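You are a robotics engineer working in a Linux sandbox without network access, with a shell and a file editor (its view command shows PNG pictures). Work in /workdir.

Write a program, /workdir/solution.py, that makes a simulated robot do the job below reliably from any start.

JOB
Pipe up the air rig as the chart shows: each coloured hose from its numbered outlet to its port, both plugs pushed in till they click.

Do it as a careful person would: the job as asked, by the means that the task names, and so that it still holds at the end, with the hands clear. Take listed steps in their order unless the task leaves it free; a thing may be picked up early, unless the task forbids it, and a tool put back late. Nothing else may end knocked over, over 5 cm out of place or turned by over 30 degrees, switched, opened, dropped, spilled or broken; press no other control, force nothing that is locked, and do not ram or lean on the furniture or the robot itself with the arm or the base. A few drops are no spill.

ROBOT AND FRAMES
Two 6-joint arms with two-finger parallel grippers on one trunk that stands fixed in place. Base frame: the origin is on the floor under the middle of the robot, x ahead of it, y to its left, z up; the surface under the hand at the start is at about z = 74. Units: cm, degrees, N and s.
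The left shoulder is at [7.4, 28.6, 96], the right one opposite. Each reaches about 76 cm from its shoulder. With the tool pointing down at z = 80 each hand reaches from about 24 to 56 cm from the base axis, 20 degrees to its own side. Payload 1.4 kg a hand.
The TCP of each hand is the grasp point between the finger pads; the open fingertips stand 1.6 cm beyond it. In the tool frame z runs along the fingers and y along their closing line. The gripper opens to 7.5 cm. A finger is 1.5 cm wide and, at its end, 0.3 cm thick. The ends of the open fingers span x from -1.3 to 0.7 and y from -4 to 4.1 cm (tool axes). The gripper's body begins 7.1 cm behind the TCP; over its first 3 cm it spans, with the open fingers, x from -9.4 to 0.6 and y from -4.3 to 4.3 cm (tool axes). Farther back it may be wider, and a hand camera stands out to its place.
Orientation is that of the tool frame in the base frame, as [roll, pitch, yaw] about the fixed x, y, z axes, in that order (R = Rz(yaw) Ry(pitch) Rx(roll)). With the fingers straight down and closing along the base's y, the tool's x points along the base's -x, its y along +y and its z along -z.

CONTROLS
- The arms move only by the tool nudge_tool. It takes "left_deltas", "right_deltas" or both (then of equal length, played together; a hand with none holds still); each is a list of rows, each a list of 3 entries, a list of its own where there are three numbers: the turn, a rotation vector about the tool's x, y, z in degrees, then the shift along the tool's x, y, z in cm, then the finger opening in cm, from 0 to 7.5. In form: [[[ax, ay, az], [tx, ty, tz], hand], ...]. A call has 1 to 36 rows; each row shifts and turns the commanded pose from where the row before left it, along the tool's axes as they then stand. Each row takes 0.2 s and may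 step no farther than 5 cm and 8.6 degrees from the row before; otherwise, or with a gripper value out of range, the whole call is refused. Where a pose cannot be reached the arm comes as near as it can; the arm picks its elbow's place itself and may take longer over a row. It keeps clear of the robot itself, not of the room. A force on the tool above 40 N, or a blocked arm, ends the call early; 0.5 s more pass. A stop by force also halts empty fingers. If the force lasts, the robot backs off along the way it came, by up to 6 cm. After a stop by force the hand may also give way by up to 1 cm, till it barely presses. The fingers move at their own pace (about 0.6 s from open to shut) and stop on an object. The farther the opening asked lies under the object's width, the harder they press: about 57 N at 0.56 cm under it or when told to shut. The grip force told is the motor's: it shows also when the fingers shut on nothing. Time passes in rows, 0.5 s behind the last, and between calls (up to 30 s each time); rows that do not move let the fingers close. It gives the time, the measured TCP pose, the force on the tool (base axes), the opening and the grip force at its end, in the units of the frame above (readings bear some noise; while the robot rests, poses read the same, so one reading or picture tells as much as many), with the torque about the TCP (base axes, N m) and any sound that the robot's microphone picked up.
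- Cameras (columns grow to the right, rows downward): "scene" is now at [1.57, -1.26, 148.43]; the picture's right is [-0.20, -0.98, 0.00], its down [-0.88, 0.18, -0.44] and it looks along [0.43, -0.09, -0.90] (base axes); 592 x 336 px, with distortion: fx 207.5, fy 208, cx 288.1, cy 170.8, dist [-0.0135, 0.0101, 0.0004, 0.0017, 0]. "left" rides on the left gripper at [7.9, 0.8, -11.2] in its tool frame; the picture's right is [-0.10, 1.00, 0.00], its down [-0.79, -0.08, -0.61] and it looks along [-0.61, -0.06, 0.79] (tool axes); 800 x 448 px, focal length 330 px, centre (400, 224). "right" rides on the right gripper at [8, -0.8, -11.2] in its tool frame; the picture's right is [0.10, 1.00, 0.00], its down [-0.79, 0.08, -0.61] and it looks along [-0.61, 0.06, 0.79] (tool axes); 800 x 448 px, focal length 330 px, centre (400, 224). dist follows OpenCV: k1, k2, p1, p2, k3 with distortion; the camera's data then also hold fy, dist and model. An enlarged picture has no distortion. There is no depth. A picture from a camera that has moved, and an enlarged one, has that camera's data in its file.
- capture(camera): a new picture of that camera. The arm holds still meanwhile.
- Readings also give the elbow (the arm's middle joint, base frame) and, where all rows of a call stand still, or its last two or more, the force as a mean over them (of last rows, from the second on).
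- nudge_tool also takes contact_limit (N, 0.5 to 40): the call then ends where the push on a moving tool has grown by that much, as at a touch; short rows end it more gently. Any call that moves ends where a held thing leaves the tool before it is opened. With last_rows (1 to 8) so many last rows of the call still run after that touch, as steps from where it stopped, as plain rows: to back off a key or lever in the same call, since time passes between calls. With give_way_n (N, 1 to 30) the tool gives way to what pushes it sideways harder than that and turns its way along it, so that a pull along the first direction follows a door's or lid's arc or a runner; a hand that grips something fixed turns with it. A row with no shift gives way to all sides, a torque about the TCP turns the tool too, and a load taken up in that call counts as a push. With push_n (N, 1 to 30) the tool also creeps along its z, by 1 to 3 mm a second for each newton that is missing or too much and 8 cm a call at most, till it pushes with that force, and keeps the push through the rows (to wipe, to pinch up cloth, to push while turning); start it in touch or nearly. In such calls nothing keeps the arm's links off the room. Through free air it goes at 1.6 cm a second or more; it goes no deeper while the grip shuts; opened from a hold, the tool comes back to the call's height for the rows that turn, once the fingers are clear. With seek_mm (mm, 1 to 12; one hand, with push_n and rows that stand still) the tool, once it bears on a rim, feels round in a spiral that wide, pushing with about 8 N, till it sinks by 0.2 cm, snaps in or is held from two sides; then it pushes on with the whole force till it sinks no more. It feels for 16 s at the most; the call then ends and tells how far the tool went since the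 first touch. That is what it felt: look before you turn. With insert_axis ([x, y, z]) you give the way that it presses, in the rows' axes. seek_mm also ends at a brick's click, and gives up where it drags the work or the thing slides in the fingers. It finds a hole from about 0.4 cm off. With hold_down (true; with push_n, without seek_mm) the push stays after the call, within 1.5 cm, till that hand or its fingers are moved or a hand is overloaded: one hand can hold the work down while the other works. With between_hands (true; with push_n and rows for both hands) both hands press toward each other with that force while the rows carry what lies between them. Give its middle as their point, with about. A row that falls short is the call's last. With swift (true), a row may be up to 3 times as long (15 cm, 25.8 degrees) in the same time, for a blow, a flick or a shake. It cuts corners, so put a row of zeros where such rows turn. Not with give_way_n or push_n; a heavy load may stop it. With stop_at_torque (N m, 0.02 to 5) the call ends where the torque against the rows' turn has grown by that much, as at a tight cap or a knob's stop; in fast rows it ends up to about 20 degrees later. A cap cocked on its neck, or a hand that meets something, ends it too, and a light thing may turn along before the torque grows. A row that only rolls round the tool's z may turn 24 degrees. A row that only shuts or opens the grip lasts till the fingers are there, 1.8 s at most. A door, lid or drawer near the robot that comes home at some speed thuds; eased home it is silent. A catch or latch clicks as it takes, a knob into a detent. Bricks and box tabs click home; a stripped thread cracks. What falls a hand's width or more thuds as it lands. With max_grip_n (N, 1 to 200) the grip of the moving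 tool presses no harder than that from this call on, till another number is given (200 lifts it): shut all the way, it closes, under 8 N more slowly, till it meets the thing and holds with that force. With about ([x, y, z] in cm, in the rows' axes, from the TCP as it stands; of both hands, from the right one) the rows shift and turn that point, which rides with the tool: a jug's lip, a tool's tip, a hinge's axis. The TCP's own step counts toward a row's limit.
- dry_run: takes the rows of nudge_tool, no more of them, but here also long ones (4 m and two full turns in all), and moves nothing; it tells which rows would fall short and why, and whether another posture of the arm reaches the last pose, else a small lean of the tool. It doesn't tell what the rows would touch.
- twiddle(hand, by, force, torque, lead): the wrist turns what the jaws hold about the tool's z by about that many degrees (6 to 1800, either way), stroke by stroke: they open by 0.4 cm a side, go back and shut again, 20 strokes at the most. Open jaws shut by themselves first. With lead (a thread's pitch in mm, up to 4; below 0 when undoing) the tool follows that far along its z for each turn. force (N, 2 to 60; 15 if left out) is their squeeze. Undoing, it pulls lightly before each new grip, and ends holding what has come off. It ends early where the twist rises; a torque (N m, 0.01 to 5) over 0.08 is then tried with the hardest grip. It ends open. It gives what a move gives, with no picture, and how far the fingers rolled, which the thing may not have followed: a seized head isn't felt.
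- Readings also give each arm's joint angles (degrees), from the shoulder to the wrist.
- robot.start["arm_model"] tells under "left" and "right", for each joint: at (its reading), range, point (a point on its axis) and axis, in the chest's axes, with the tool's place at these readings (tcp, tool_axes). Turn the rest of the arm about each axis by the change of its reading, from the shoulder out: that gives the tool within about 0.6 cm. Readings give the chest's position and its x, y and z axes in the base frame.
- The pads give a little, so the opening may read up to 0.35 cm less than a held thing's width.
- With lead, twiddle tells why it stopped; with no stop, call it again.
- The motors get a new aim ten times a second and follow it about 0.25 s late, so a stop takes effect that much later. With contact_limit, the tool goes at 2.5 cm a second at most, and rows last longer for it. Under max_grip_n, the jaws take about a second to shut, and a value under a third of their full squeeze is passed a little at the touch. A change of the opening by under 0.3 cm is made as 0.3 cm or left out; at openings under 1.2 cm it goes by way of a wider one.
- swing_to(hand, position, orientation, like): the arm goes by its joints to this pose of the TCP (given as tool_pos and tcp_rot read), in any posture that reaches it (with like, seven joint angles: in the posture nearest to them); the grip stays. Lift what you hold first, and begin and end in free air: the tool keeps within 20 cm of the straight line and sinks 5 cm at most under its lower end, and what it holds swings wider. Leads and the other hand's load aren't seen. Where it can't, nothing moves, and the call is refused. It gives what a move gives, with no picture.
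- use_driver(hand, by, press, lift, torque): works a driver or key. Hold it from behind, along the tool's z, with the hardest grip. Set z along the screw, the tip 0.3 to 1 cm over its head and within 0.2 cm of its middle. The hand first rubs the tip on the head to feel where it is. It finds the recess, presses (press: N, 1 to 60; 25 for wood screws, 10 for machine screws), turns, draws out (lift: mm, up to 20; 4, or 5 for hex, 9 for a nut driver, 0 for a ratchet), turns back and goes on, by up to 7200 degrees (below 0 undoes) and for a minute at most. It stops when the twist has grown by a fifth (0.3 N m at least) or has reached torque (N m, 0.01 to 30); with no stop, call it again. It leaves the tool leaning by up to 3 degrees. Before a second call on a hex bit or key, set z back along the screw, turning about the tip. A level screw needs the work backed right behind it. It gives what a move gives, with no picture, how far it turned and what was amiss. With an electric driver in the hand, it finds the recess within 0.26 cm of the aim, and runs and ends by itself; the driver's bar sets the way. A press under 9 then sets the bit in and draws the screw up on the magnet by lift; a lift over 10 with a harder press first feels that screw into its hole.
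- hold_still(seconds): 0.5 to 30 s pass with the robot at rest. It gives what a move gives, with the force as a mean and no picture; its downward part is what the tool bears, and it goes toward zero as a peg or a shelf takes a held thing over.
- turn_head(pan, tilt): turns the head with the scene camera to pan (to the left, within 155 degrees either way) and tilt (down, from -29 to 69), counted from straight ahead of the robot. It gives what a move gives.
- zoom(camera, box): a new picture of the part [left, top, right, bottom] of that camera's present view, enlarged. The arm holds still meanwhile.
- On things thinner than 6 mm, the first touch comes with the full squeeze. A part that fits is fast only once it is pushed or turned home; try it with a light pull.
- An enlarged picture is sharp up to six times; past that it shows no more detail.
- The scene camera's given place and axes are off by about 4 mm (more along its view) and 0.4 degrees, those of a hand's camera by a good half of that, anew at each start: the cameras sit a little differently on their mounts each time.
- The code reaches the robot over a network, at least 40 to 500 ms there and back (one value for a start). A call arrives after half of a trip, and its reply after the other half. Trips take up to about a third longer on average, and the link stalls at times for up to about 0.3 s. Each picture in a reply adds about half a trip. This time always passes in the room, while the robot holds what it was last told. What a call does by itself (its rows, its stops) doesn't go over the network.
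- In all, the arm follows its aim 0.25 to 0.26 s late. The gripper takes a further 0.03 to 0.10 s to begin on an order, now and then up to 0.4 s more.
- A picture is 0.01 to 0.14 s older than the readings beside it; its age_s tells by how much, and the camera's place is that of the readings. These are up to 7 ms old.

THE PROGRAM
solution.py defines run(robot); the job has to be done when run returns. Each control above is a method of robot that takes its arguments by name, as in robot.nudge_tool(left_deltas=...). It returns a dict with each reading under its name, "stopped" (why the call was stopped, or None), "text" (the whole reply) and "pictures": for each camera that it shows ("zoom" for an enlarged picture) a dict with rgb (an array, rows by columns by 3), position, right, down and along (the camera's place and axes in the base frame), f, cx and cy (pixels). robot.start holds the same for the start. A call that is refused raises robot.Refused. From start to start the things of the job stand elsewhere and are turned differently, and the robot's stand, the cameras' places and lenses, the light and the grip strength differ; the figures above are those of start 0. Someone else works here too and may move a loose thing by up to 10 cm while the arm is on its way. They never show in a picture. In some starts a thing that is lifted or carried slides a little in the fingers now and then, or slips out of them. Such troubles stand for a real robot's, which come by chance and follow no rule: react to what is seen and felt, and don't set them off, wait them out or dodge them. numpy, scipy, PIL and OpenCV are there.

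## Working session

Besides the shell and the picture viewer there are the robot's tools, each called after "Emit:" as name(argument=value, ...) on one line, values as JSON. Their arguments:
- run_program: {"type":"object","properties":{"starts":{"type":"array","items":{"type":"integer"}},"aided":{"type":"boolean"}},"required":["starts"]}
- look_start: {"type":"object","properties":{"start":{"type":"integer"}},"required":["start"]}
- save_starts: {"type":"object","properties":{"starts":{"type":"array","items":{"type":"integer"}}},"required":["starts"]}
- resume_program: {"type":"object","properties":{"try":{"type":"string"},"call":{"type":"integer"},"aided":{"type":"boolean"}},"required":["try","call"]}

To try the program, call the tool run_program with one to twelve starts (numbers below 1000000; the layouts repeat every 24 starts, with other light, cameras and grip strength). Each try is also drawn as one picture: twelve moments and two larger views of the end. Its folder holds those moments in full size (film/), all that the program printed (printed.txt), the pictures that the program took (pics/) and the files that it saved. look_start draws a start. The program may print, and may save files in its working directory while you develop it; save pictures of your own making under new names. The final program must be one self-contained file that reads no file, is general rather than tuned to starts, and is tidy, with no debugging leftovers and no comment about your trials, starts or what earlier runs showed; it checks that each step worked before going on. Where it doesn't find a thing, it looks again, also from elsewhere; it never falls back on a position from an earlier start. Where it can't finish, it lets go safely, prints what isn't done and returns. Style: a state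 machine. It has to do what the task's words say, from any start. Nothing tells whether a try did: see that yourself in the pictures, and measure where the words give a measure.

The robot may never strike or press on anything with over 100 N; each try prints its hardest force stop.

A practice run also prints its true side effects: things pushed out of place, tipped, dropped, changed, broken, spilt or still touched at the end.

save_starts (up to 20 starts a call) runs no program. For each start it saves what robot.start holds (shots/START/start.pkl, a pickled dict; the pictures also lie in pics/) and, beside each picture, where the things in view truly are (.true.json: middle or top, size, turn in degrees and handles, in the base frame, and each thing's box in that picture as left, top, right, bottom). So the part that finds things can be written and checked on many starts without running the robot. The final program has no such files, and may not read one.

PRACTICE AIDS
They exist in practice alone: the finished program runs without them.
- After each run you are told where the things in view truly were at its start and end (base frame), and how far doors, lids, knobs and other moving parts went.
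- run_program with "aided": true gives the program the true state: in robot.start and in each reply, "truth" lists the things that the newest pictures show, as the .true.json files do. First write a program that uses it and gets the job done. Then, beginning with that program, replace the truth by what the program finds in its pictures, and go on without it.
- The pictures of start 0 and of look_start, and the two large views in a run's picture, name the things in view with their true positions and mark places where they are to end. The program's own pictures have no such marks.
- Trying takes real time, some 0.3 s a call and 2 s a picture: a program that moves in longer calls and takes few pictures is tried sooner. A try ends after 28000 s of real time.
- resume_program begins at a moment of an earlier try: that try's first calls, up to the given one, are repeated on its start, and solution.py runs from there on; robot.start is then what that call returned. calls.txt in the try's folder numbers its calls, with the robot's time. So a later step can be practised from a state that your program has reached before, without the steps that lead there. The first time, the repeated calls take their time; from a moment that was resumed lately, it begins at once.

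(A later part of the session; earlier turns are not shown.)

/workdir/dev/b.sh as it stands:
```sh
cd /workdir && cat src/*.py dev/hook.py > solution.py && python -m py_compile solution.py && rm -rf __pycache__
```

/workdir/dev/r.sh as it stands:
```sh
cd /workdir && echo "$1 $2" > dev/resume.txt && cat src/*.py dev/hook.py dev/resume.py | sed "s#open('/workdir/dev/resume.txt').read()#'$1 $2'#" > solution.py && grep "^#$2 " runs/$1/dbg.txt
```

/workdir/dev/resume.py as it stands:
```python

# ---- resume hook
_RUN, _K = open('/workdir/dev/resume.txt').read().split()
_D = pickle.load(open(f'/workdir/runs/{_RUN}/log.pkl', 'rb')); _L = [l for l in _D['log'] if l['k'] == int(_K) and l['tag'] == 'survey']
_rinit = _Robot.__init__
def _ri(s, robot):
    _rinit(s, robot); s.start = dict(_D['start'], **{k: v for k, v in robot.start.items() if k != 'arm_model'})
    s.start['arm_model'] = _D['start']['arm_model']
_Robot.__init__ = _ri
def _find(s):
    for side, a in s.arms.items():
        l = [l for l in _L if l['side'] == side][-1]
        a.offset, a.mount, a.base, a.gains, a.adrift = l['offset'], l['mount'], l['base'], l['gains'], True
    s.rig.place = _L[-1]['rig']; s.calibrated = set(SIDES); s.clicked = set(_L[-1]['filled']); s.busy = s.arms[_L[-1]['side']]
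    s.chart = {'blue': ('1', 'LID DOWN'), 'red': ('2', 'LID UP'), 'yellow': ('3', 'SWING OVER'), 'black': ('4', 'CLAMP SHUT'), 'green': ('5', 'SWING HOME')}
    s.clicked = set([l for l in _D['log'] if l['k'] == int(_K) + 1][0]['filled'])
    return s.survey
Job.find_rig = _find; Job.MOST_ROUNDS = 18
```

View /workdir/v/a.png

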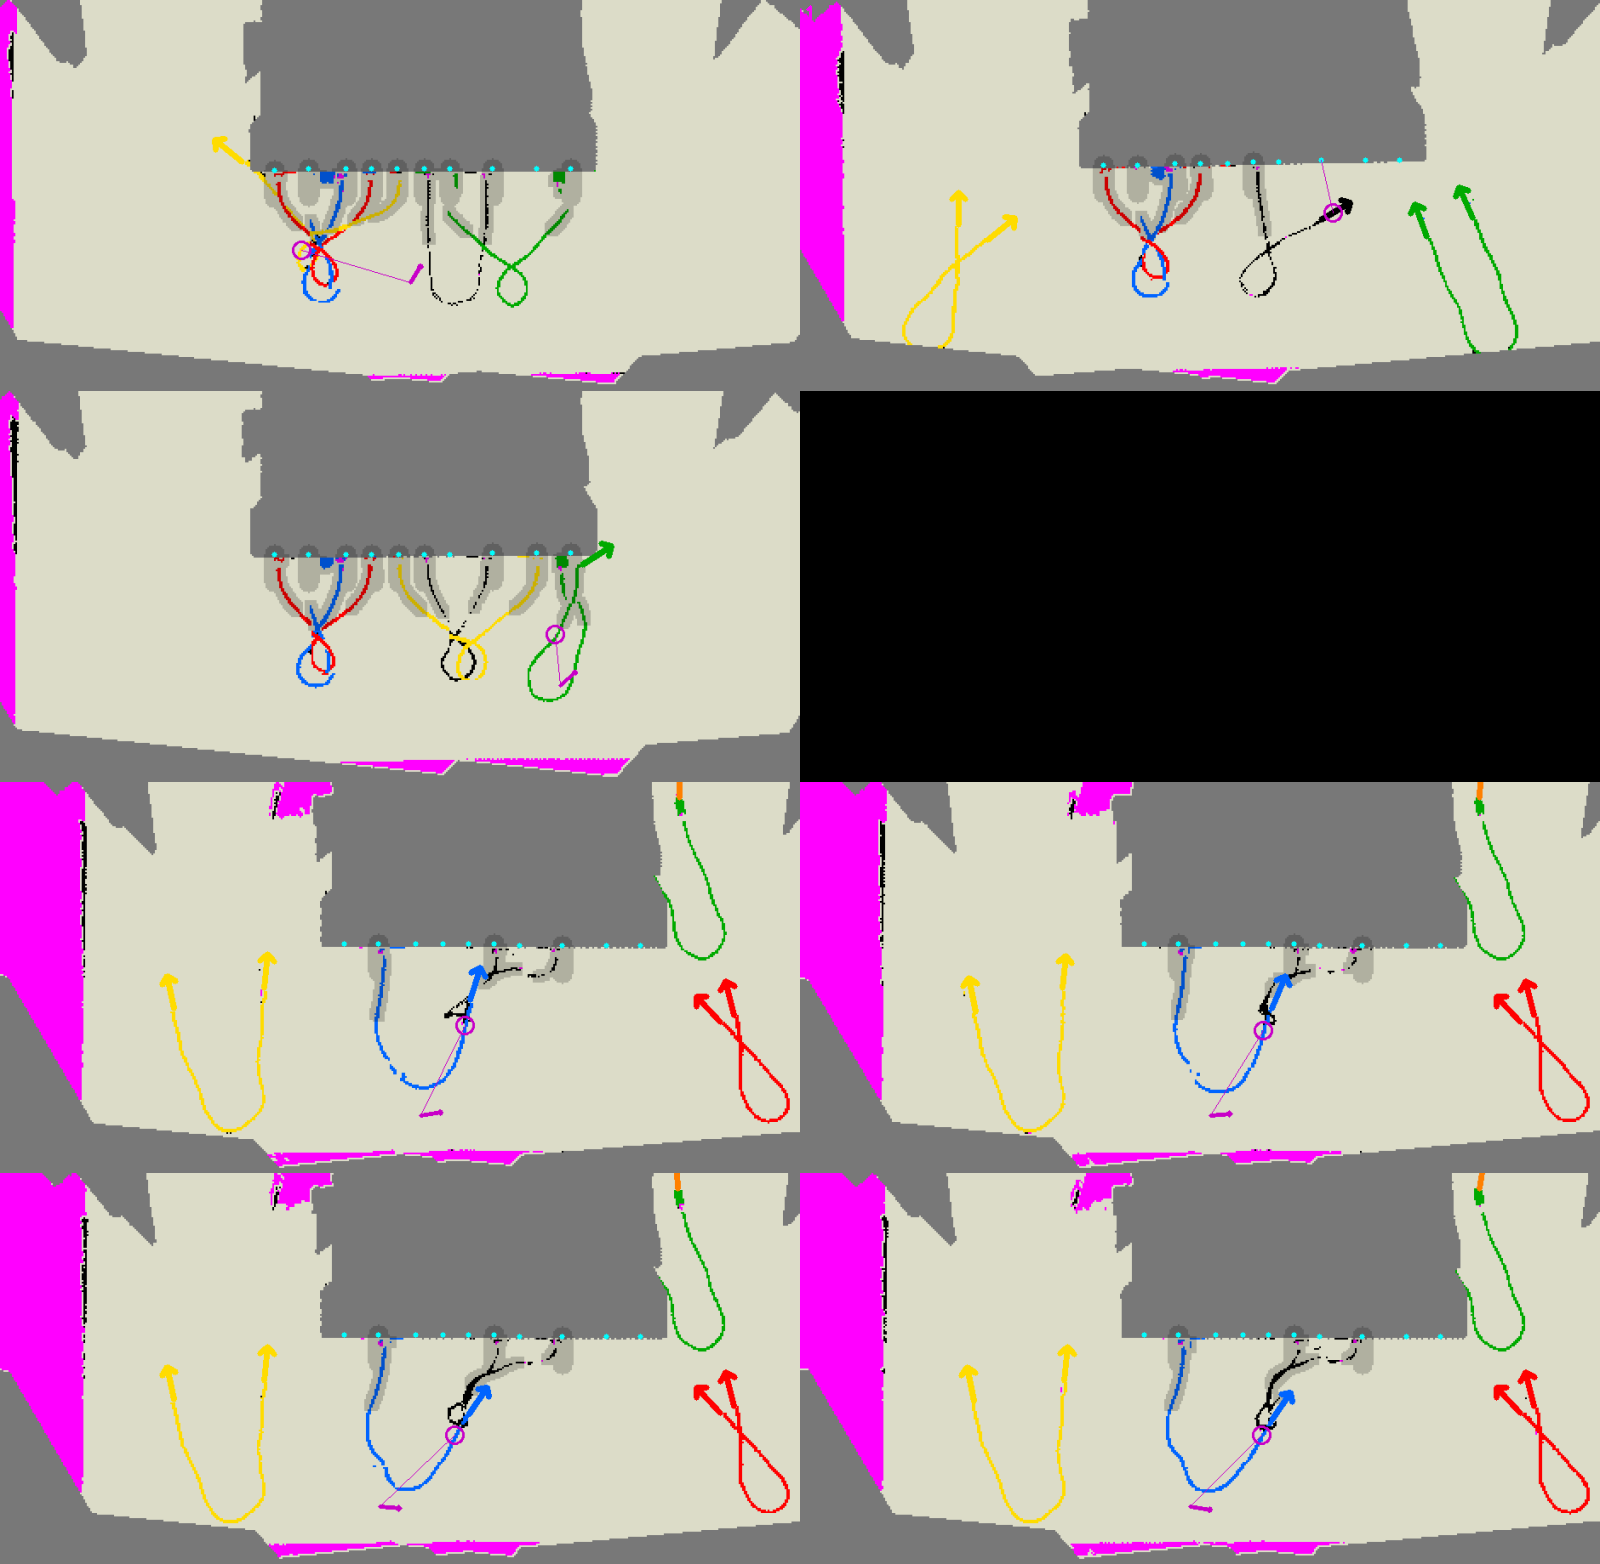

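```bash
cd /workdir && sh dev/r.sh 031_start46 9
```

```text
#9 call 396 t 659 n=5 cpu 0.4 right blue [35.61 -3.81] h-17 t15 o2.5 HOSE -> (array([30.05,  2.52]), -53)
```

Emit:
resume_program(try="031_start46", call=396)

```text
start 46: the program ran to its end; ended at 1417 s after 448 calls; force stops 0; side effects: none; picture: runs/032_start46/film.png
truly, at the start (base frame, cm): blue air hose middle [33.6, -1.5, 74.5]; blue hose plug middle [44.2, 3.4, 74.6], turned -81.0 degrees; blue hose plug middle [45.3, -3.7, 74.6], turned -81.0 degrees; red air hose middle [31.1, -18.1, 74.3]; red hose plug middle [42.1, -13.7, 74.6], turned -86.0 degrees; red hose plug middle [42.7, -20.8, 74.6], turned -86.0 degrees; yellow air hose middle [31.3, 26.5, 74.3]; yellow hose plug middle [43.8, 32.0, 74.6], turned -82.0 degrees; yellow hose plug middle [44.8, 24.9, 74.6], turned -82.0 degrees; black air hose middle [28.0, 9.0, 74.3]; black hose plug middle [39.9, 8.2, 74.6], turned -111.0 degrees; black hose plug middle [37.3, 1.5, 74.6], turned -111.0 degrees; green air hose middle [55.9, -36.4, 74.3]; green hose plug middle [67.5, -28.5, 74.6], turned -76.0 degrees; green hose plug middle [69.2, -35.5, 74.6], turned -76.0 degrees
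truly, at the end (base frame, cm): blue air hose middle [36.6, 5.5, 76.0]; blue hose plug middle [47.4, 8.8, 77.6], turned -90.0 degrees; blue hose plug middle [47.4, 3.2, 77.6], turned -90.0 degrees; red air hose middle [36.5, 6.5, 76.2]; red hose plug middle [47.4, 13.8, 77.6], turned -90.0 degrees; red hose plug middle [47.4, -0.6, 77.6], turned -90.0 degrees; yellow air hose middle [37.4, -14.7, 76.0]; yellow hose plug middle [47.4, -24.8, 77.6], turned -91.0 degrees; yellow hose plug middle [47.4, -4.4, 77.6], turned -90.0 degrees; black air hose middle [41.3, -7.5, 76.7]; black hose plug middle [47.4, -8.2, 77.5], turned -89.0 degrees; black hose plug middle [47.3, -18.1, 77.6], turned 68.0 degrees; green air hose middle [37.4, -19.6, 76.9]; green hose plug middle [47.4, -12.0, 77.6], turned -89.0 degrees; green hose plug middle [47.4, -29.8, 77.6], turned -91.0 degrees
calls 448 t 1417.3 cpu 25.0 h+++++h+..+T+ 10
```

```bash
cd /workdir && grep -E "^#|Trouble|  > |SHOWN|TEXT" runs/032_start46/dbg.txt | cut -c1-170; tail -8 runs/032_start46/dbg.txt | cut -c1-170; sh dev/r.sh 031_start47 13
```

```text
#0 call 19 t 683 n=5 cpu 0.4 right blue [35.63 -3.94] h-15 t15 HOSE -> (array([29.98,  1.66]), -51)
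#1 call 50 t 730 n=5 cpu 0.1 left blue [34.74 -1.53] h-34 t30  -> 1
#2 call 93 t 801 n=4 cpu 0.1 right red [ 38.35 -40.43] h44 t30  -> 2
#3 call 135 t 874 n=3 cpu 0.0 left red [ 33.54 -11.91] h-106 t30  -> LID UP
#4 call 187 t 966 n=2 cpu 0.0 left yellow [43.62 25.01] h-6 t30  -> 3
#5 call 229 t 1040 n=1 cpu 0.0 right yellow [36.93 22.77] h58 t30  -> SWING OVER
#6 call 274 t 1116 n=0 cpu 0.3 right green [ 60.33 -38.21] h27 t15 HOSE -> (array([ 29.87, -41.75]), 43)
#7 call 306 t 1170 n=2 cpu 0.1 right green [ 37.2  -37.91] h29 t30  -> SWING HOME
#8 call 352 t 1246 n=1 cpu 0.0 right green [ 41.79 -37.65] h-66 t30  -> 5
  > retake 413
The green plug has clicked into 5
  > retake 413
  settled 0.09 [-0.09 -0.02  0.02]
    F 21 [ 1.89 -0.22  0.38] [-30.   -7.7   0.4]      -> [ 1.4  -0.15  0.14]
    -> [1.22 0.1  0.11]
    F 12 [ 1.62 -0.09  0.22] [-20.2  -5.8   1.2]      -> [ 1.4  -0.17  0.13]
The black plug has clicked into 4
All hoses are plugged in.
#13 call 581 t 1219 n=1 cpu 1.0 None
```

Emit:
resume_program(try="031_start47", call=581)

```text
start 47: the program ran to its end; ended at 1551 s after 159 calls; force stops 1, the hardest at 40 N; side effects: none; picture: runs/033_start47/film.png
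truly, at the start (base frame, cm): blue air hose middle [34.2, 0.8, 74.3]; blue hose plug middle [45.6, 4.2, 74.6], turned -90.0 degrees; blue hose plug middle [45.5, -3.0, 74.6], turned -90.0 degrees; red air hose middle [31.6, -17.0, 74.3]; red hose plug middle [40.3, -8.9, 74.6], turned -65.0 degrees; red hose plug middle [43.4, -15.4, 74.6], turned -65.0 degrees; yellow air hose middle [44.3, 27.9, 74.3]; yellow hose plug middle [53.6, 37.2, 74.6], turned -54.0 degrees; black air hose middle [29.9, 10.0, 74.3]; black hose plug middle [40.4, 15.8, 74.6], turned -78.0 degrees; black hose plug middle [41.8, 8.8, 74.6], turned -78.0 degrees; green air hose middle [57.0, -37.0, 74.3]; green hose plug middle [65.8, -26.6, 74.6], turned -55.0 degrees; green hose plug middle [69.9, -32.5, 74.6], turned -55.0 degrees
truly, at the end (base frame, cm): blue air hose middle [36.8, 15.9, 75.9]; blue hose plug middle [47.4, 13.2, 77.6], turned -90.0 degrees; blue hose plug middle [47.3, 18.7, 77.6], turned -88.0 degrees; red air hose middle [38.3, 15.2, 76.3]; red hose plug middle [47.4, 9.4, 77.6], turned -91.0 degrees; red hose plug middle [47.2, 23.7, 77.6], turned -88.0 degrees; yellow air hose middle [39.6, -6.9, 77.4]; yellow hose plug middle [47.3, 5.5, 77.6], turned -88.0 degrees; yellow hose plug middle [47.4, -14.8, 77.6], turned 50.0 degrees; black air hose middle [36.2, -3.1, 75.9]; black hose plug middle [47.4, 1.8, 77.6], turned -90.0 degrees; black hose plug middle [47.4, -8.2, 77.6], turned -90.0 degrees; green air hose middle [36.5, -11.1, 76.1]; green hose plug middle [47.4, -19.8, 77.6], turned -90.0 degrees; green hose plug middle [47.4, -2.0, 77.6], turned -90.0 degrees
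calls 159 t 1551.2 cpu 13.0 hhh+ 10
```

View /workdir/runs/032_start46/film.png

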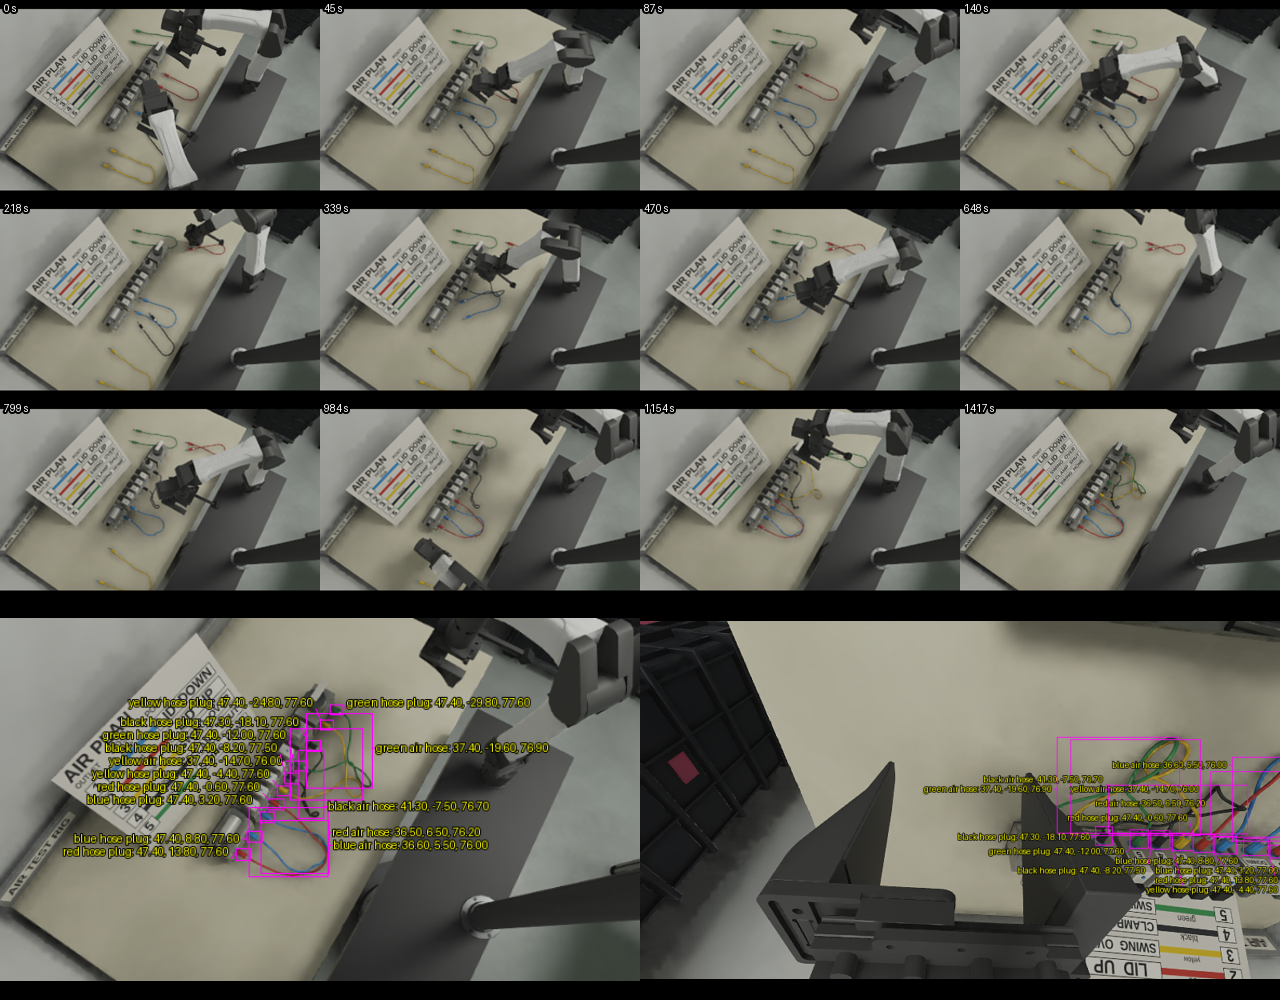

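```bash
cd /workdir && grep -E "^#|Trouble|  > |SHOWN|TEXT" runs/033_start47/dbg.txt | cut -c1-170; sh dev/b.sh; rm -rf runs/02[0-5]_*/pics; df -h /workdir | tail -1
```

```text
#0 call 19 t 1251 n=1 cpu 1.4 left yellow [35.29 19.77] h-31 t15 HOSE -> (array([30.5,  4. ]), -31)
#1 call 52 t 1318 n=1 cpu 1.9 left yellow [34.06 15.69] h55 t15 HOSE -> (array([30.42, -4.3 ]), -43)
#2 call 83 t 1386 n=1 cpu 0.1 right yellow [37.88  8.57] h89 t15 HOSE -> (array([30.5, -5. ]), 89)
#3 call 113 t 1447 n=1 cpu 0.1 right yellow [32.28 10.56] h127 t30  -> SWING OVER
/dev/vda        252G  5.8G   76G   8% /
```

Emit:
run_program(starts=[70,71,62,49,51,53,55,59,61,66,68,48], aided=false)

```text
start 70: the program ran to its end; ended at 1316 s after 684 calls; force stops 0; side effects: none; picture: runs/034_start70/film.png
truly, at the start (base frame, cm): blue air hose middle [33.6, -1.5, 74.5]; blue hose plug middle [44.2, 3.4, 74.6], turned -81.0 degrees; blue hose plug middle [45.3, -3.7, 74.6], turned -81.0 degrees; red air hose middle [31.1, -18.1, 74.3]; red hose plug middle [42.1, -13.7, 74.6], turned -86.0 degrees; red hose plug middle [42.7, -20.8, 74.6], turned -86.0 degrees; yellow air hose middle [31.3, 26.5, 74.3]; yellow hose plug middle [43.8, 32.0, 74.6], turned -82.0 degrees; yellow hose plug middle [44.8, 24.9, 74.6], turned -82.0 degrees; black air hose middle [28.0, 9.0, 74.3]; black hose plug middle [39.9, 8.2, 74.6], turned -111.0 degrees; black hose plug middle [37.3, 1.5, 74.6], turned -111.0 degrees; green air hose middle [55.9, -36.4, 74.3]; green hose plug middle [67.5, -28.5, 74.6], turned -76.0 degrees; green hose plug middle [69.2, -35.5, 74.6], turned -76.0 degrees
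truly, at the end (base frame, cm): blue air hose middle [39.4, 0.9, 76.3]; blue hose plug middle [47.4, 8.8, 77.6], turned -89.0 degrees; blue hose plug middle [47.4, 3.2, 77.6], turned -90.0 degrees; red air hose middle [38.0, 6.9, 76.2]; red hose plug middle [47.4, -0.6, 77.6], turned -90.0 degrees; red hose plug middle [47.4, 13.8, 77.6], turned -90.0 degrees; yellow air hose middle [37.2, -14.8, 76.1]; yellow hose plug middle [47.4, -24.8, 77.6], turned -90.0 degrees; yellow hose plug middle [47.4, -4.4, 77.6], turned -90.0 degrees; black air hose middle [37.4, -13.3, 75.8]; black hose plug middle [47.4, -18.2, 77.6], turned -90.0 degrees; black hose plug middle [47.4, -8.2, 77.6], turned -90.0 degrees; green air hose middle [36.5, -21.0, 76.1]; green hose plug middle [47.4, -29.8, 77.6], turned -90.0 degrees; green hose plug middle [47.4, -12.0, 77.6], turned -90.0 degrees
calls 684 t 1316.2 cpu 47.5 lllll++++++++h++ 10

start 71: the program ran to its end; ended at 1493 s after 903 calls; force stops 1, the hardest at 40 N; side effects: none; picture: runs/034_start71/film.png
truly, at the start (base frame, cm): blue air hose middle [34.2, 0.8, 74.3]; blue hose plug middle [45.6, 4.2, 74.6], turned -90.0 degrees; blue hose plug middle [45.5, -3.0, 74.6], turned -90.0 degrees; red air hose middle [31.6, -17.0, 74.3]; red hose plug middle [40.3, -8.9, 74.6], turned -65.0 degrees; red hose plug middle [43.4, -15.4, 74.6], turned -65.0 degrees; yellow air hose middle [44.3, 27.9, 74.3]; yellow hose plug middle [53.6, 37.2, 74.6], turned -54.0 degrees; black air hose middle [29.9, 10.0, 74.3]; black hose plug middle [40.4, 15.8, 74.6], turned -78.0 degrees; black hose plug middle [41.8, 8.8, 74.6], turned -78.0 degrees; green air hose middle [57.0, -37.0, 74.3]; green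 hose plug middle [65.8, -26.6, 74.6], turned -55.0 degrees; green hose plug middle [69.9, -32.5, 74.6], turned -55.0 degrees
truly, at the end (base frame, cm): blue air hose middle [36.9, 17.0, 75.9]; blue hose plug middle [47.4, 13.2, 77.6], turned -90.0 degrees; blue hose plug middle [47.4, 18.8, 77.6], turned -90.0 degrees; red air hose middle [37.8, 16.6, 76.3]; red hose plug middle [47.4, 9.4, 77.6], turned -90.0 degrees; red hose plug middle [47.4, 23.8, 77.6], turned -90.0 degrees; yellow air hose middle [37.2, -4.6, 76.3]; yellow hose plug middle [47.4, -14.8, 77.6], turned -90.0 degrees; yellow hose plug middle [47.4, 5.6, 77.6], turned -90.0 degrees; black air hose middle [36.3, -3.4, 75.8]; black hose plug middle [47.4, 1.8, 77.6], turned -90.0 degrees; black hose plug middle [47.4, -8.2, 77.6], turned -90.0 degrees; green air hose middle [36.5, -10.9, 76.3]; green hose plug middle [47.4, -2.0, 77.6], turned 90.0 degrees; green hose plug middle [47.4, -19.8, 77.6], turned 90.0 degrees
calls 903 t 1492.9 cpu 58.4 ll+l+lllh+++R+.+l+RRRh++ 10

start 62: the program ran to its end; ended at 1339 s after 721 calls; force stops 0; side effects: none; picture: runs/034_start62/film.png
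truly, at the start (base frame, cm): blue air hose middle [32.3, 4.2, 74.3]; blue hose plug middle [44.2, 4.7, 74.6], turned -105.0 degrees; blue hose plug middle [42.3, -2.2, 74.6], turned -105.0 degrees; red air hose middle [28.0, -9.7, 74.3]; red hose plug middle [39.8, -7.5, 74.6], turned -97.0 degrees; red hose plug middle [38.9, -14.7, 74.6], turned -97.0 degrees; yellow air hose middle [43.0, 42.9, 74.3]; yellow hose plug middle [56.6, 42.2, 74.6], turned -108.0 degrees; black air hose middle [33.7, 18.3, 74.3]; black hose plug middle [44.4, 23.6, 74.6], turned -81.0 degrees; black hose plug middle [45.5, 16.5, 74.6], turned -81.0 degrees; green air hose middle [45.0, -22.9, 74.3]; green hose plug middle [59.2, -23.8, 74.7], turned -124.0 degrees; green hose plug middle [55.0, -29.6, 74.6], turned -125.0 degrees
truly, at the end (base frame, cm): blue air hose middle [36.9, 17.0, 75.9]; blue hose plug middle [47.4, 13.2, 77.6], turned -90.0 degrees; blue hose plug middle [47.4, 18.8, 77.6], turned -90.0 degrees; red air hose middle [37.9, 16.7, 76.2]; red hose plug middle [47.4, 9.4, 77.6], turned -90.0 degrees; red hose plug middle [47.4, 23.8, 77.6], turned -90.0 degrees; yellow air hose middle [37.3, -4.9, 76.2]; yellow hose plug middle [47.4, -14.8, 77.6], turned -91.0 degrees; yellow hose plug middle [47.4, 5.6, 77.6], turned -90.0 degrees; black air hose middle [37.4, -3.3, 75.8]; black hose plug middle [47.4, -8.2, 77.6], turned -90.0 degrees; black hose plug middle [47.4, 1.8, 77.6], turned -90.0 degrees; green air hose middle [37.2, -11.8, 76.0]; green hose plug middle [47.4, -19.8, 77.6], turned -90.0 degrees; green hose plug middle [47.4, -2.0, 77.5], turned -89.0 degrees
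calls 721 t 1338.6 cpu 44.1 ll++++++l+l+hh+h+ 10

start 49: the program ran to its end; ended at 1160 s after 690 calls; force stops 0; side effects: none; picture: runs/034_start49/film.png
truly, at the start (base frame, cm): blue air hose middle [31.2, 6.1, 74.5]; blue hose plug middle [42.7, 3.8, 74.6], turned -117.0 degrees; blue hose plug middle [40.2, -1.4, 74.6], turned -114.0 degrees; red air hose middle [31.2, -6.4, 74.3]; red hose plug middle [43.1, -6.1, 74.6], turned -106.0 degrees; red hose plug middle [41.2, -13.0, 74.6], turned -106.0 degrees; yellow air hose middle [41.5, 27.5, 74.3]; yellow hose plug middle [50.8, 37.2, 74.6], turned -56.0 degrees; black air hose middle [28.2, 15.2, 74.3]; black hose plug middle [39.0, 20.4, 74.6], turned -81.0 degrees; black hose plug middle [40.0, 13.8, 74.6], turned -78.0 degrees; green air hose middle [27.8, -31.0, 74.3]; green hose plug middle [41.3, -29.1, 74.6], turned -98.0 degrees; green hose plug middle [40.4, -36.3, 74.6], turned -98.0 degrees
truly, at the end (base frame, cm): blue air hose middle [36.9, 17.0, 75.9]; blue hose plug middle [47.4, 13.2, 77.6], turned -90.0 degrees; blue hose plug middle [47.4, 18.8, 77.6], turned -90.0 degrees; red air hose middle [38.0, 16.6, 76.2]; red hose plug middle [47.4, 9.4, 77.6], turned -90.0 degrees; red hose plug middle [47.4, 23.8, 77.6], turned -90.0 degrees; yellow air hose middle [37.3, -5.0, 76.2]; yellow hose plug middle [47.4, -14.8, 77.6], turned -90.0 degrees; yellow hose plug middle [47.4, 5.6, 77.6], turned -90.0 degrees; black air hose middle [37.3, -3.3, 75.9]; black hose plug middle [47.4, -8.2, 77.6], turned -90.0 degrees; black hose plug middle [47.4, 1.8, 77.6], turned -90.0 degrees; green air hose middle [36.5, -11.0, 76.2]; green hose plug middle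 [47.4, -19.8, 77.6], turned -90.0 degrees; green hose plug middle [47.4, -2.0, 77.6], turned -90.0 degrees
calls 690 t 1160.0 cpu 49.7 lhlll+++++++l+++ 10

start 51: the program ran to its end; ended at 1454 s after 770 calls; force stops 0; side effects: none; picture: runs/034_start51/film.png
truly, at the start (base frame, cm): blue air hose middle [32.0, 6.2, 74.3]; blue hose plug middle [42.6, 11.5, 74.6], turned -81.0 degrees; blue hose plug middle [43.8, 4.3, 74.6], turned -81.0 degrees; red air hose middle [39.1, -4.1, 74.3]; red hose plug middle [51.0, -4.4, 74.6], turned -109.0 degrees; red hose plug middle [48.7, -11.2, 74.6], turned -109.0 degrees; yellow air hose middle [46.7, 40.6, 74.3]; yellow hose plug middle [60.1, 43.1, 74.6], turned -95.0 degrees; yellow hose plug middle [59.5, 35.9, 74.6], turned -95.0 degrees; black air hose middle [38.4, 30.5, 74.3]; black hose plug middle [50.4, 30.3, 74.6], turned -108.0 degrees; black hose plug middle [48.1, 23.4, 74.6], turned -108.0 degrees; green air hose middle [41.7, -25.8, 74.3]; green hose plug middle [51.2, -16.0, 74.6], turned -59.0 degrees; green hose plug middle [54.9, -22.2, 74.6], turned -60.0 degrees
truly, at the end (base frame, cm): blue air hose middle [41.8, 21.7, 76.0]; blue hose plug middle [52.4, 18.2, 77.6], turned -90.0 degrees; blue hose plug middle [52.4, 23.8, 77.6], turned -90.0 degrees; red air hose middle [43.0, 21.5, 76.2]; red hose plug middle [52.4, 14.4, 77.6], turned -90.0 degrees; red hose plug middle [52.4, 28.8, 77.6], turned -90.0 degrees; yellow air hose middle [43.5, -0.6, 76.8]; yellow hose plug middle [52.4, 10.6, 77.6], turned -90.0 degrees; yellow hose plug middle [52.4, -9.8, 77.6], turned -89.0 degrees; black air hose middle [42.4, 0.6, 75.9]; black hose plug middle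 [52.4, -3.2, 77.6], turned -90.0 degrees; black hose plug middle [52.4, 6.8, 77.6], turned -90.0 degrees; green air hose middle [41.4, -5.9, 76.4]; green hose plug middle [52.4, -14.8, 77.6], turned -90.0 degrees; green hose plug middle [52.4, 3.0, 77.6], turned -90.0 degrees
calls 770 t 1454.0 cpu 49.2 ll++l++.++l.+lPl+h++T+ 10

start 53: the program ran to its end; ended at 1134 s after 628 calls; force stops 0; side effects: none; picture: runs/034_start53/film.png
truly, at the start (base frame, cm): blue air hose middle [26.1, -0.4, 74.3]; blue hose plug middle [35.4, 6.9, 74.6], turned -70.0 degrees; blue hose plug middle [38.0, 0.4, 74.6], turned -68.0 degrees; red air hose middle [31.5, -24.1, 74.3]; red hose plug middle [39.9, -15.6, 74.6], turned -62.0 degrees; red hose plug middle [43.3, -22.0, 74.6], turned -62.0 degrees; yellow air hose middle [35.4, 32.3, 74.3]; yellow hose plug middle [49.0, 32.0, 74.6], turned -106.0 degrees; yellow hose plug middle [47.0, 25.1, 74.6], turned -106.0 degrees; black air hose middle [33.6, 14.1, 74.3]; black hose plug middle [45.5, 12.7, 74.6], turned -114.0 degrees; black hose plug middle [42.6, 6.2, 74.6], turned -115.0 degrees; green air hose middle [55.7, -28.0, 74.3]; green hose plug middle [68.6, -22.6, 74.6], turned -118.0 degrees; green hose plug middle [65.2, -29.0, 74.6], turned -118.0 degrees
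truly, at the end (base frame, cm): blue air hose middle [36.3, 12.0, 75.9]; blue hose plug middle [47.4, 13.8, 77.6], turned -90.0 degrees; blue hose plug middle [47.4, 8.2, 77.6], turned -90.0 degrees; red air hose middle [38.1, 11.1, 76.3]; red hose plug middle [47.4, 4.4, 77.6], turned -90.0 degrees; red hose plug middle [47.4, 18.8, 77.6], turned -89.0 degrees; yellow air hose middle [37.9, -10.8, 76.6]; yellow hose plug middle [47.4, 0.6, 77.6], turned -90.0 degrees; yellow hose plug middle [47.4, -19.8, 77.6], turned 89.0 degrees; black air hose middle [37.3, -8.1, 76.0]; black hose plug middle [47.4, -13.2, 77.6], turned -90.0 degrees; black hose plug middle [47.4, -3.2, 77.6], turned -90.0 degrees; green air hose middle [36.8, -15.5, 76.5]; green hose plug middle [47.4, -24.8, 77.6], turned -90.0 degrees; green hose plug middle [47.4, -7.0, 77.6], turned -90.0 degrees
calls 628 t 1133.6 cpu 37.6 .++++++l+l.+hl++ 10

start 55: the program ran to its end; ended at 1238 s after 671 calls; force stops 0; side effects: none; picture: runs/034_start55/film.png
truly, at the start (base frame, cm): blue air hose middle [32.7, 7.9, 74.3]; blue hose plug middle [42.9, 14.7, 74.6], turned -72.0 degrees; blue hose plug middle [44.2, 7.4, 74.6], turned -73.0 degrees; red air hose middle [34.1, -1.1, 74.3]; red hose plug middle [44.7, 1.3, 74.6], turned -99.0 degrees; red hose plug middle [46.2, -4.4, 74.6], turned -93.0 degrees; yellow air hose middle [38.0, 46.1, 74.3]; yellow hose plug middle [50.9, 50.6, 74.6], turned -86.0 degrees; yellow hose plug middle [51.3, 43.4, 74.6], turned -86.0 degrees; black air hose middle [35.9, 19.6, 74.3]; black hose plug middle [45.3, 27.0, 74.6], turned -69.0 degrees; black hose plug middle [47.9, 20.2, 74.6], turned -69.0 degrees; green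 air hose middle [53.8, -13.2, 74.4]; green hose plug middle [67.2, -10.6, 74.6], turned -128.0 degrees; green hose plug middle [62.8, -16.3, 74.6], turned -128.0 degrees
truly, at the end (base frame, cm): blue air hose middle [41.9, 27.0, 75.9]; blue hose plug middle [52.4, 23.2, 77.6], turned -90.0 degrees; blue hose plug middle [52.4, 28.8, 77.6], turned -90.0 degrees; red air hose middle [42.9, 26.7, 76.2]; red hose plug middle [52.4, 19.4, 77.6], turned -90.0 degrees; red hose plug middle [52.4, 33.8, 77.6], turned -90.0 degrees; yellow air hose middle [42.2, 5.2, 76.1]; yellow hose plug middle [52.4, -4.8, 77.6], turned -90.0 degrees; yellow hose plug middle [52.4, 15.6, 77.6], turned -90.0 degrees; black air hose middle [42.3, 6.8, 75.8]; black hose plug middle [52.4, 1.8, 77.6], turned -90.0 degrees; black hose plug middle [52.4, 11.8, 77.6], turned -90.0 degrees; green air hose middle [42.5, -1.5, 76.2]; green hose plug middle [52.4, -9.8, 77.6], turned -90.0 degrees; green hose plug middle [52.4, 8.0, 77.6], turned -90.0 degrees
calls 671 t 1237.6 cpu 44.8 llll++++++..++h+.+ 10

start 59: the program ran to its end; ended at 1253 s after 632 calls; force stops 0; side effects: none; picture: runs/034_start59/film.png
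truly, at the start (base frame, cm): blue air hose middle [30.9, 6.9, 74.3]; blue hose plug middle [42.8, 6.0, 74.6], turned -112.0 degrees; blue hose plug middle [40.2, -0.7, 74.6], turned -112.0 degrees; red air hose middle [29.0, -17.8, 74.3]; red hose plug middle [37.5, -9.4, 74.6], turned -63.0 degrees; red hose plug middle [40.8, -15.8, 74.6], turned -63.0 degrees; yellow air hose middle [37.4, 29.4, 74.3]; yellow hose plug middle [46.4, 39.7, 74.6], turned -57.0 degrees; black air hose middle [32.9, 19.9, 74.5]; black hose plug middle [44.3, 23.0, 74.7], turned -91.0 degrees; black hose plug middle [44.3, 16.2, 74.6], turned -92.0 degrees; green air hose middle [53.4, -25.4, 74.4]; green hose plug middle [64.6, -16.7, 74.6], turned -81.0 degrees; green hose plug middle [65.7, -23.8, 74.6], turned -81.0 degrees
truly, at the end (base frame, cm): blue air hose middle [36.8, 15.9, 76.0]; blue hose plug middle [47.4, 13.2, 77.6], turned -90.0 degrees; blue hose plug middle [47.4, 18.8, 77.6], turned -90.0 degrees; red air hose middle [38.3, 16.0, 76.3]; red hose plug middle [47.4, 9.4, 77.6], turned -90.0 degrees; red hose plug middle [47.4, 23.8, 77.6], turned -90.0 degrees; yellow air hose middle [39.3, -5.9, 76.7]; yellow hose plug middle [47.4, 5.6, 77.6], turned -90.0 degrees; yellow hose plug middle [47.4, -14.8, 77.6], turned -90.0 degrees; black air hose middle [37.6, -5.2, 75.9]; black hose plug middle [47.4, -8.2, 77.6], turned -90.0 degrees; black hose plug middle [47.4, 1.8, 77.6], turned -90.0 degrees; green air hose middle [36.4, -10.6, 76.4]; green hose plug middle [47.4, -19.8, 77.6], turned -90.0 degrees; green hose plug middle [47.4, -2.0, 77.6], turned -90.0 degrees
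calls 632 t 1252.5 cpu 40.5 lll+.++.+++++h++ 10

start 61: the program ran to its end; ended at 1433 s after 800 calls; force stops 1, the hardest at 40 N; side effects: none; picture: runs/034_start61/film.png
truly, at the start (base frame, cm): blue air hose middle [37.0, 13.6, 74.3]; blue hose plug middle [48.5, 16.9, 74.6], turned -91.0 degrees; blue hose plug middle [48.3, 9.7, 74.6], turned -91.0 degrees; red air hose middle [31.9, -6.0, 74.3]; red hose plug middle [41.1, 1.7, 74.6], turned -67.0 degrees; red hose plug middle [43.8, -4.9, 74.6], turned -67.0 degrees; yellow air hose middle [60.1, 41.4, 74.3]; yellow hose plug middle [72.6, 46.8, 74.6], turned -82.0 degrees; yellow hose plug middle [73.6, 39.7, 74.6], turned -82.0 degrees; black air hose middle [34.1, 29.1, 74.3]; black hose plug middle [46.0, 29.5, 74.6], turned -105.0 degrees; black hose plug middle [44.1, 22.6, 74.6], turned -105.0 degrees; green air hose middle [42.3, -29.3, 74.3]; green hose plug middle [53.7, -21.8, 74.6], turned -72.0 degrees; green hose plug middle [56.0, -28.6, 74.6], turned -72.0 degrees
truly, at the end (base frame, cm): blue air hose middle [41.8, 26.5, 76.0]; blue hose plug middle [52.4, 23.2, 77.6], turned -90.0 degrees; blue hose plug middle [52.4, 28.8, 77.6], turned -90.0 degrees; red air hose middle [43.1, 26.4, 76.2]; red hose plug middle [52.4, 19.4, 77.6], turned -90.0 degrees; red hose plug middle [52.4, 33.8, 77.6], turned -90.0 degrees; yellow air hose middle [41.7, 5.0, 76.6]; yellow hose plug middle [52.4, -4.8, 77.6], turned -90.0 degrees; yellow hose plug middle [52.4, 15.6, 77.6], turned -90.0 degrees; black air hose middle [41.3, 6.3, 76.1]; black hose plug middle [52.4, 11.8, 77.6], turned -90.0 degrees; black hose plug middle [52.4, 1.8, 77.6], turned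 -90.0 degrees; green air hose middle [41.3, -0.8, 76.7]; green hose plug middle [52.4, -9.8, 77.6], turned -90.0 degrees; green hose plug middle [52.4, 8.0, 77.6], turned -90.0 degrees
calls 800 t 1432.7 cpu 52.7 ll+++++llRlRh+h++l++ 10

start 66: the program ran to its end; ended at 1080 s after 631 calls; force stops 1, the hardest at 40 N; side effects: none; picture: runs/034_start66/film.png
truly, at the start (base frame, cm): blue air hose middle [29.3, -2.8, 74.3]; blue hose plug middle [40.8, 0.4, 74.6], turned -92.0 degrees; blue hose plug middle [40.5, -6.8, 74.6], turned -92.0 degrees; red air hose middle [28.5, -17.8, 74.3]; red hose plug middle [39.4, -13.0, 74.6], turned -84.0 degrees; red hose plug middle [40.2, -20.2, 74.6], turned -84.0 degrees; yellow air hose middle [36.1, 31.3, 74.3]; yellow hose plug middle [49.7, 29.9, 74.6], turned -111.0 degrees; yellow hose plug middle [47.1, 23.2, 74.6], turned -111.0 degrees; black air hose middle [32.6, 12.1, 74.3]; black hose plug middle [44.6, 12.5, 74.6], turned -105.0 degrees; black hose plug middle [42.6, 5.5, 74.6], turned -105.0 degrees; green air hose middle [28.6, -35.8, 74.3]; green hose plug middle [39.8, -27.9, 74.6], turned -70.0 degrees; green hose plug middle [42.3, -34.7, 74.6], turned -70.0 degrees; air chart middle [70.7, -8.7, 87.3], turned -93.0 degrees
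truly, at the end (base frame, cm): blue air hose middle [36.9, 12.0, 76.0]; blue hose plug middle [47.4, 8.2, 77.6], turned -90.0 degrees; blue hose plug middle [47.4, 13.8, 77.6], turned -90.0 degrees; red air hose middle [38.0, 11.7, 76.2]; red hose plug middle [47.4, 4.4, 77.6], turned -90.0 degrees; red hose plug middle [47.4, 18.8, 77.6], turned -90.0 degrees; yellow air hose middle [35.1, -9.5, 75.8]; yellow hose plug middle [47.4, 0.6, 77.6], turned -90.0 degrees; yellow hose plug middle [47.4, -19.8, 77.6], turned -90.0 degrees; black air hose middle [37.3, -8.2, 75.9]; black hose plug middle [47.4, -13.2, 77.6], turned -90.0 degrees; black hose plug middle [47.4, -3.2, 77.6], turned -90.0 degrees; green air hose middle [36.5, -16.2, 76.1]; green hose plug middle [47.4, -24.8, 77.6], turned -90.0 degrees; green hose plug middle [47.4, -7.0, 77.6], turned -90.0 degrees
calls 631 t 1080.3 cpu 45.7 llll+++++.+.++++ 10

start 68: the program ran to its end; ended at 1298 s after 655 calls; force stops 1, the hardest at 40 N; side effects: none; picture: runs/034_start68/film.png
truly, at the start (base frame, cm): blue air hose middle [29.6, 14.4, 74.3]; blue hose plug middle [41.4, 15.9, 74.6], turned -100.0 degrees; blue hose plug middle [40.2, 8.8, 74.6], turned -100.0 degrees; red air hose middle [33.0, -4.1, 74.3]; red hose plug middle [44.9, -2.8, 74.6], turned -102.0 degrees; red hose plug middle [43.4, -9.9, 74.6], turned -102.0 degrees; yellow air hose middle [30.9, 34.1, 74.4]; yellow hose plug middle [40.0, 44.0, 74.6], turned -57.0 degrees; yellow hose plug middle [44.0, 38.1, 74.6], turned -58.0 degrees; black air hose middle [27.9, 28.0, 74.4]; black hose plug middle [40.5, 30.8, 74.7], turned -92.0 degrees; black hose plug middle [37.3, 20.0, 74.6],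 turned -111.0 degrees; green air hose middle [31.9, -26.0, 74.3]; green hose plug middle [43.8, -19.3, 74.6], turned -76.0 degrees; green hose plug middle [45.6, -26.3, 74.6], turned -76.0 degrees
truly, at the end (base frame, cm): blue air hose middle [36.8, 26.7, 76.0]; blue hose plug middle [47.4, 23.2, 77.6], turned -90.0 degrees; blue hose plug middle [47.4, 28.8, 77.6], turned -90.0 degrees; red air hose middle [38.0, 26.4, 76.3]; red hose plug middle [47.4, 19.4, 77.6], turned -90.0 degrees; red hose plug middle [47.4, 33.8, 77.6], turned -89.0 degrees; yellow air hose middle [37.0, 6.0, 76.8]; yellow hose plug middle [47.4, 15.6, 77.6], turned -90.0 degrees; yellow hose plug middle [47.4, -4.8, 77.6], turned -90.0 degrees; black air hose middle [37.7, 5.2, 75.5]; black hose plug middle [47.4, 1.8, 77.6], turned -90.0 degrees; black hose plug middle [47.4, 11.8, 77.6], turned -90.0 degrees; green air hose middle [36.6, -1.1, 76.0]; green hose plug middle [47.4, -9.8, 77.6], turned -90.0 degrees; green hose plug middle [47.4, 8.0, 77.6], turned -90.0 degrees
calls 655 t 1298.2 cpu 47.1 lll.+++++.+R+++.+ 10

start 48: the program ran to its end; ended at 1469 s after 749 calls; force stops 0; side effects: none; picture: runs/034_start48/film.png
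truly, at the start (base frame, cm): blue air hose middle [27.2, -10.3, 74.3]; blue hose plug middle [37.5, -4.2, 74.6], turned -77.0 degrees; blue hose plug middle [39.2, -11.2, 74.6], turned -77.0 degrees; red air hose middle [30.0, -24.5, 74.3]; red hose plug middle [41.3, -20.8, 74.6], turned -90.0 degrees; red hose plug middle [41.4, -28.0, 74.6], turned -90.0 degrees; yellow air hose middle [29.3, 15.0, 74.3]; yellow hose plug middle [42.3, 19.2, 74.6], turned -87.0 degrees; yellow hose plug middle [42.6, 12.0, 74.6], turned -87.0 degrees; black air hose middle [33.9, 1.0, 74.3]; black hose plug middle [44.9, 2.7, 74.6], turned -89.0 degrees; black hose plug middle [45.0, -4.5, 74.6], turned -89.0 degrees; green air hose middle [42.5, -37.7, 74.3]; green hose plug middle [56.1, -39.2, 74.6], turned -112.0 degrees; green hose plug middle [53.5, -45.9, 74.6], turned -112.0 degrees
truly, at the end (base frame, cm): blue air hose middle [36.7, 6.5, 76.0]; blue hose plug middle [47.4, 3.2, 77.6], turned -90.0 degrees; blue hose plug middle [47.4, 8.8, 77.6], turned -90.0 degrees; red air hose middle [38.1, 6.5, 76.2]; red hose plug middle [47.4, -0.6, 77.6], turned -90.0 degrees; red hose plug middle [47.4, 13.8, 77.6], turned -90.0 degrees; yellow air hose middle [37.1, -14.7, 76.2]; yellow hose plug middle [47.4, -24.8, 77.6], turned -90.0 degrees; yellow hose plug middle [47.4, -4.4, 77.6], turned -90.0 degrees; black air hose middle [37.5, -13.0, 75.8]; black hose plug middle [47.4, -18.2, 77.6], turned -90.0 degrees; black hose plug middle [47.4, -8.2, 77.6], turned -90.0 degrees; green air hose middle [36.5, -21.0, 76.1]; green hose plug middle [47.4, -29.8, 77.6], turned -90.0 degrees; green hose plug middle [47.4, -12.0, 77.6], turned -90.0 degrees
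calls 749 t 1468.5 cpu 54.2 llllll++++++++lh++ 10
```

```bash
cd /workdir; cp -r src src_ok034; for d in runs/034_*; do echo == $d; grep -E "^#|Trouble|  > |SHOWN|TEXT|REFUSED|caught" $d/dbg.txt | grep -B1 -E "Trouble|  > [prw][uei][tt]|SHOWN|TEXT|REFUSED|caught" | grep -v "^--\|> recover" | cut -c1-175; done
```

```text
== runs/034_start48
== runs/034_start49
== runs/034_start51
#12 call 524 t 988 n=3 cpu 0.0 right yellow [30.59 24.22] h99 t30  -> SWING OVER
  > put_back 539
#16 call 690 t 1304 n=1 cpu 0.0 right green [ 46.72 -24.9 ] h-11 t30  -> 5
  > retake 735
== runs/034_start53
== runs/034_start55
== runs/034_start59
== runs/034_start61
#9 call 401 t 728 n=5 cpu 0.1 right black [31.46 22.91] h124 t39  -> (array([32., 21.]), 90)
Trouble: a pose is out of reach
#10 call 425 t 769 n=5 cpu 0.2 left black [31.54 22.89] h306 t30  -> (array([29., 23.]), 270)
  TEXT 433 take_plug nudge_tool [] stopped in row 1 (left hand): the force on the tool passed its limit at 40 N (the readings are from after the 
#11 call 457 t 822 n=5 cpu 0.1 right black [30.49 22.79] h128 t39  -> (array([28., 24.]), 90)
Trouble: a pose is out of reach
== runs/034_start62
== runs/034_start66
#2 call 117 t 188 n=10 cpu 0.5 left black [43.3  13.73] h-14 t35  -> (array([39., 29.]), 0)
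  TEXT 129 take_plug nudge_tool [] stopped in row 1 (left hand): the force on the tool passed its limit at 40 N (the readings are from after the 
== runs/034_start68
#9 call 443 t 874 n=4 cpu 0.5 left yellow [28.83 33.68] h289 t30  -> (array([35., 34.]), 270)
  TEXT 453 take_plug nudge_tool [] stopped in row 1 (left hand): the force on the tool passed its limit at 40 N (the readings are from after the 
Trouble: the fingers shut on 0.6 cm
== runs/034_start70
== runs/034_start71
#12 call 498 t 823 n=5 cpu 0.1 right black r0.3 p-4 [29.28 17.32] h94 t30  -> CLAMP SHUT
Trouble: the fingers shut on 0.8 cm
#17 call 698 t 1154 n=2 cpu 0.1 right green [ 67.56 -32.43] h35 t35  -> (array([ 39., -32.]), 30)
Trouble: a pose is out of reach
#18 call 726 t 1200 n=2 cpu 0.1 right green [ 67.58 -32.35] h35 t35  -> (array([ 39., -32.]), 30)
Trouble: the plug is not where it was
#19 call 754 t 1246 n=2 cpu 0.2 right green [ 60.65 -37.55] h37 t15 HOSE -> (array([ 31.65, -36.49]), 31)
Trouble: the hose is not where it was
  TEXT 760 let_go nudge_tool [] stopped in row 4 (right hand): the force on the tool passed its limit at 40 N (the readings are from after the
```

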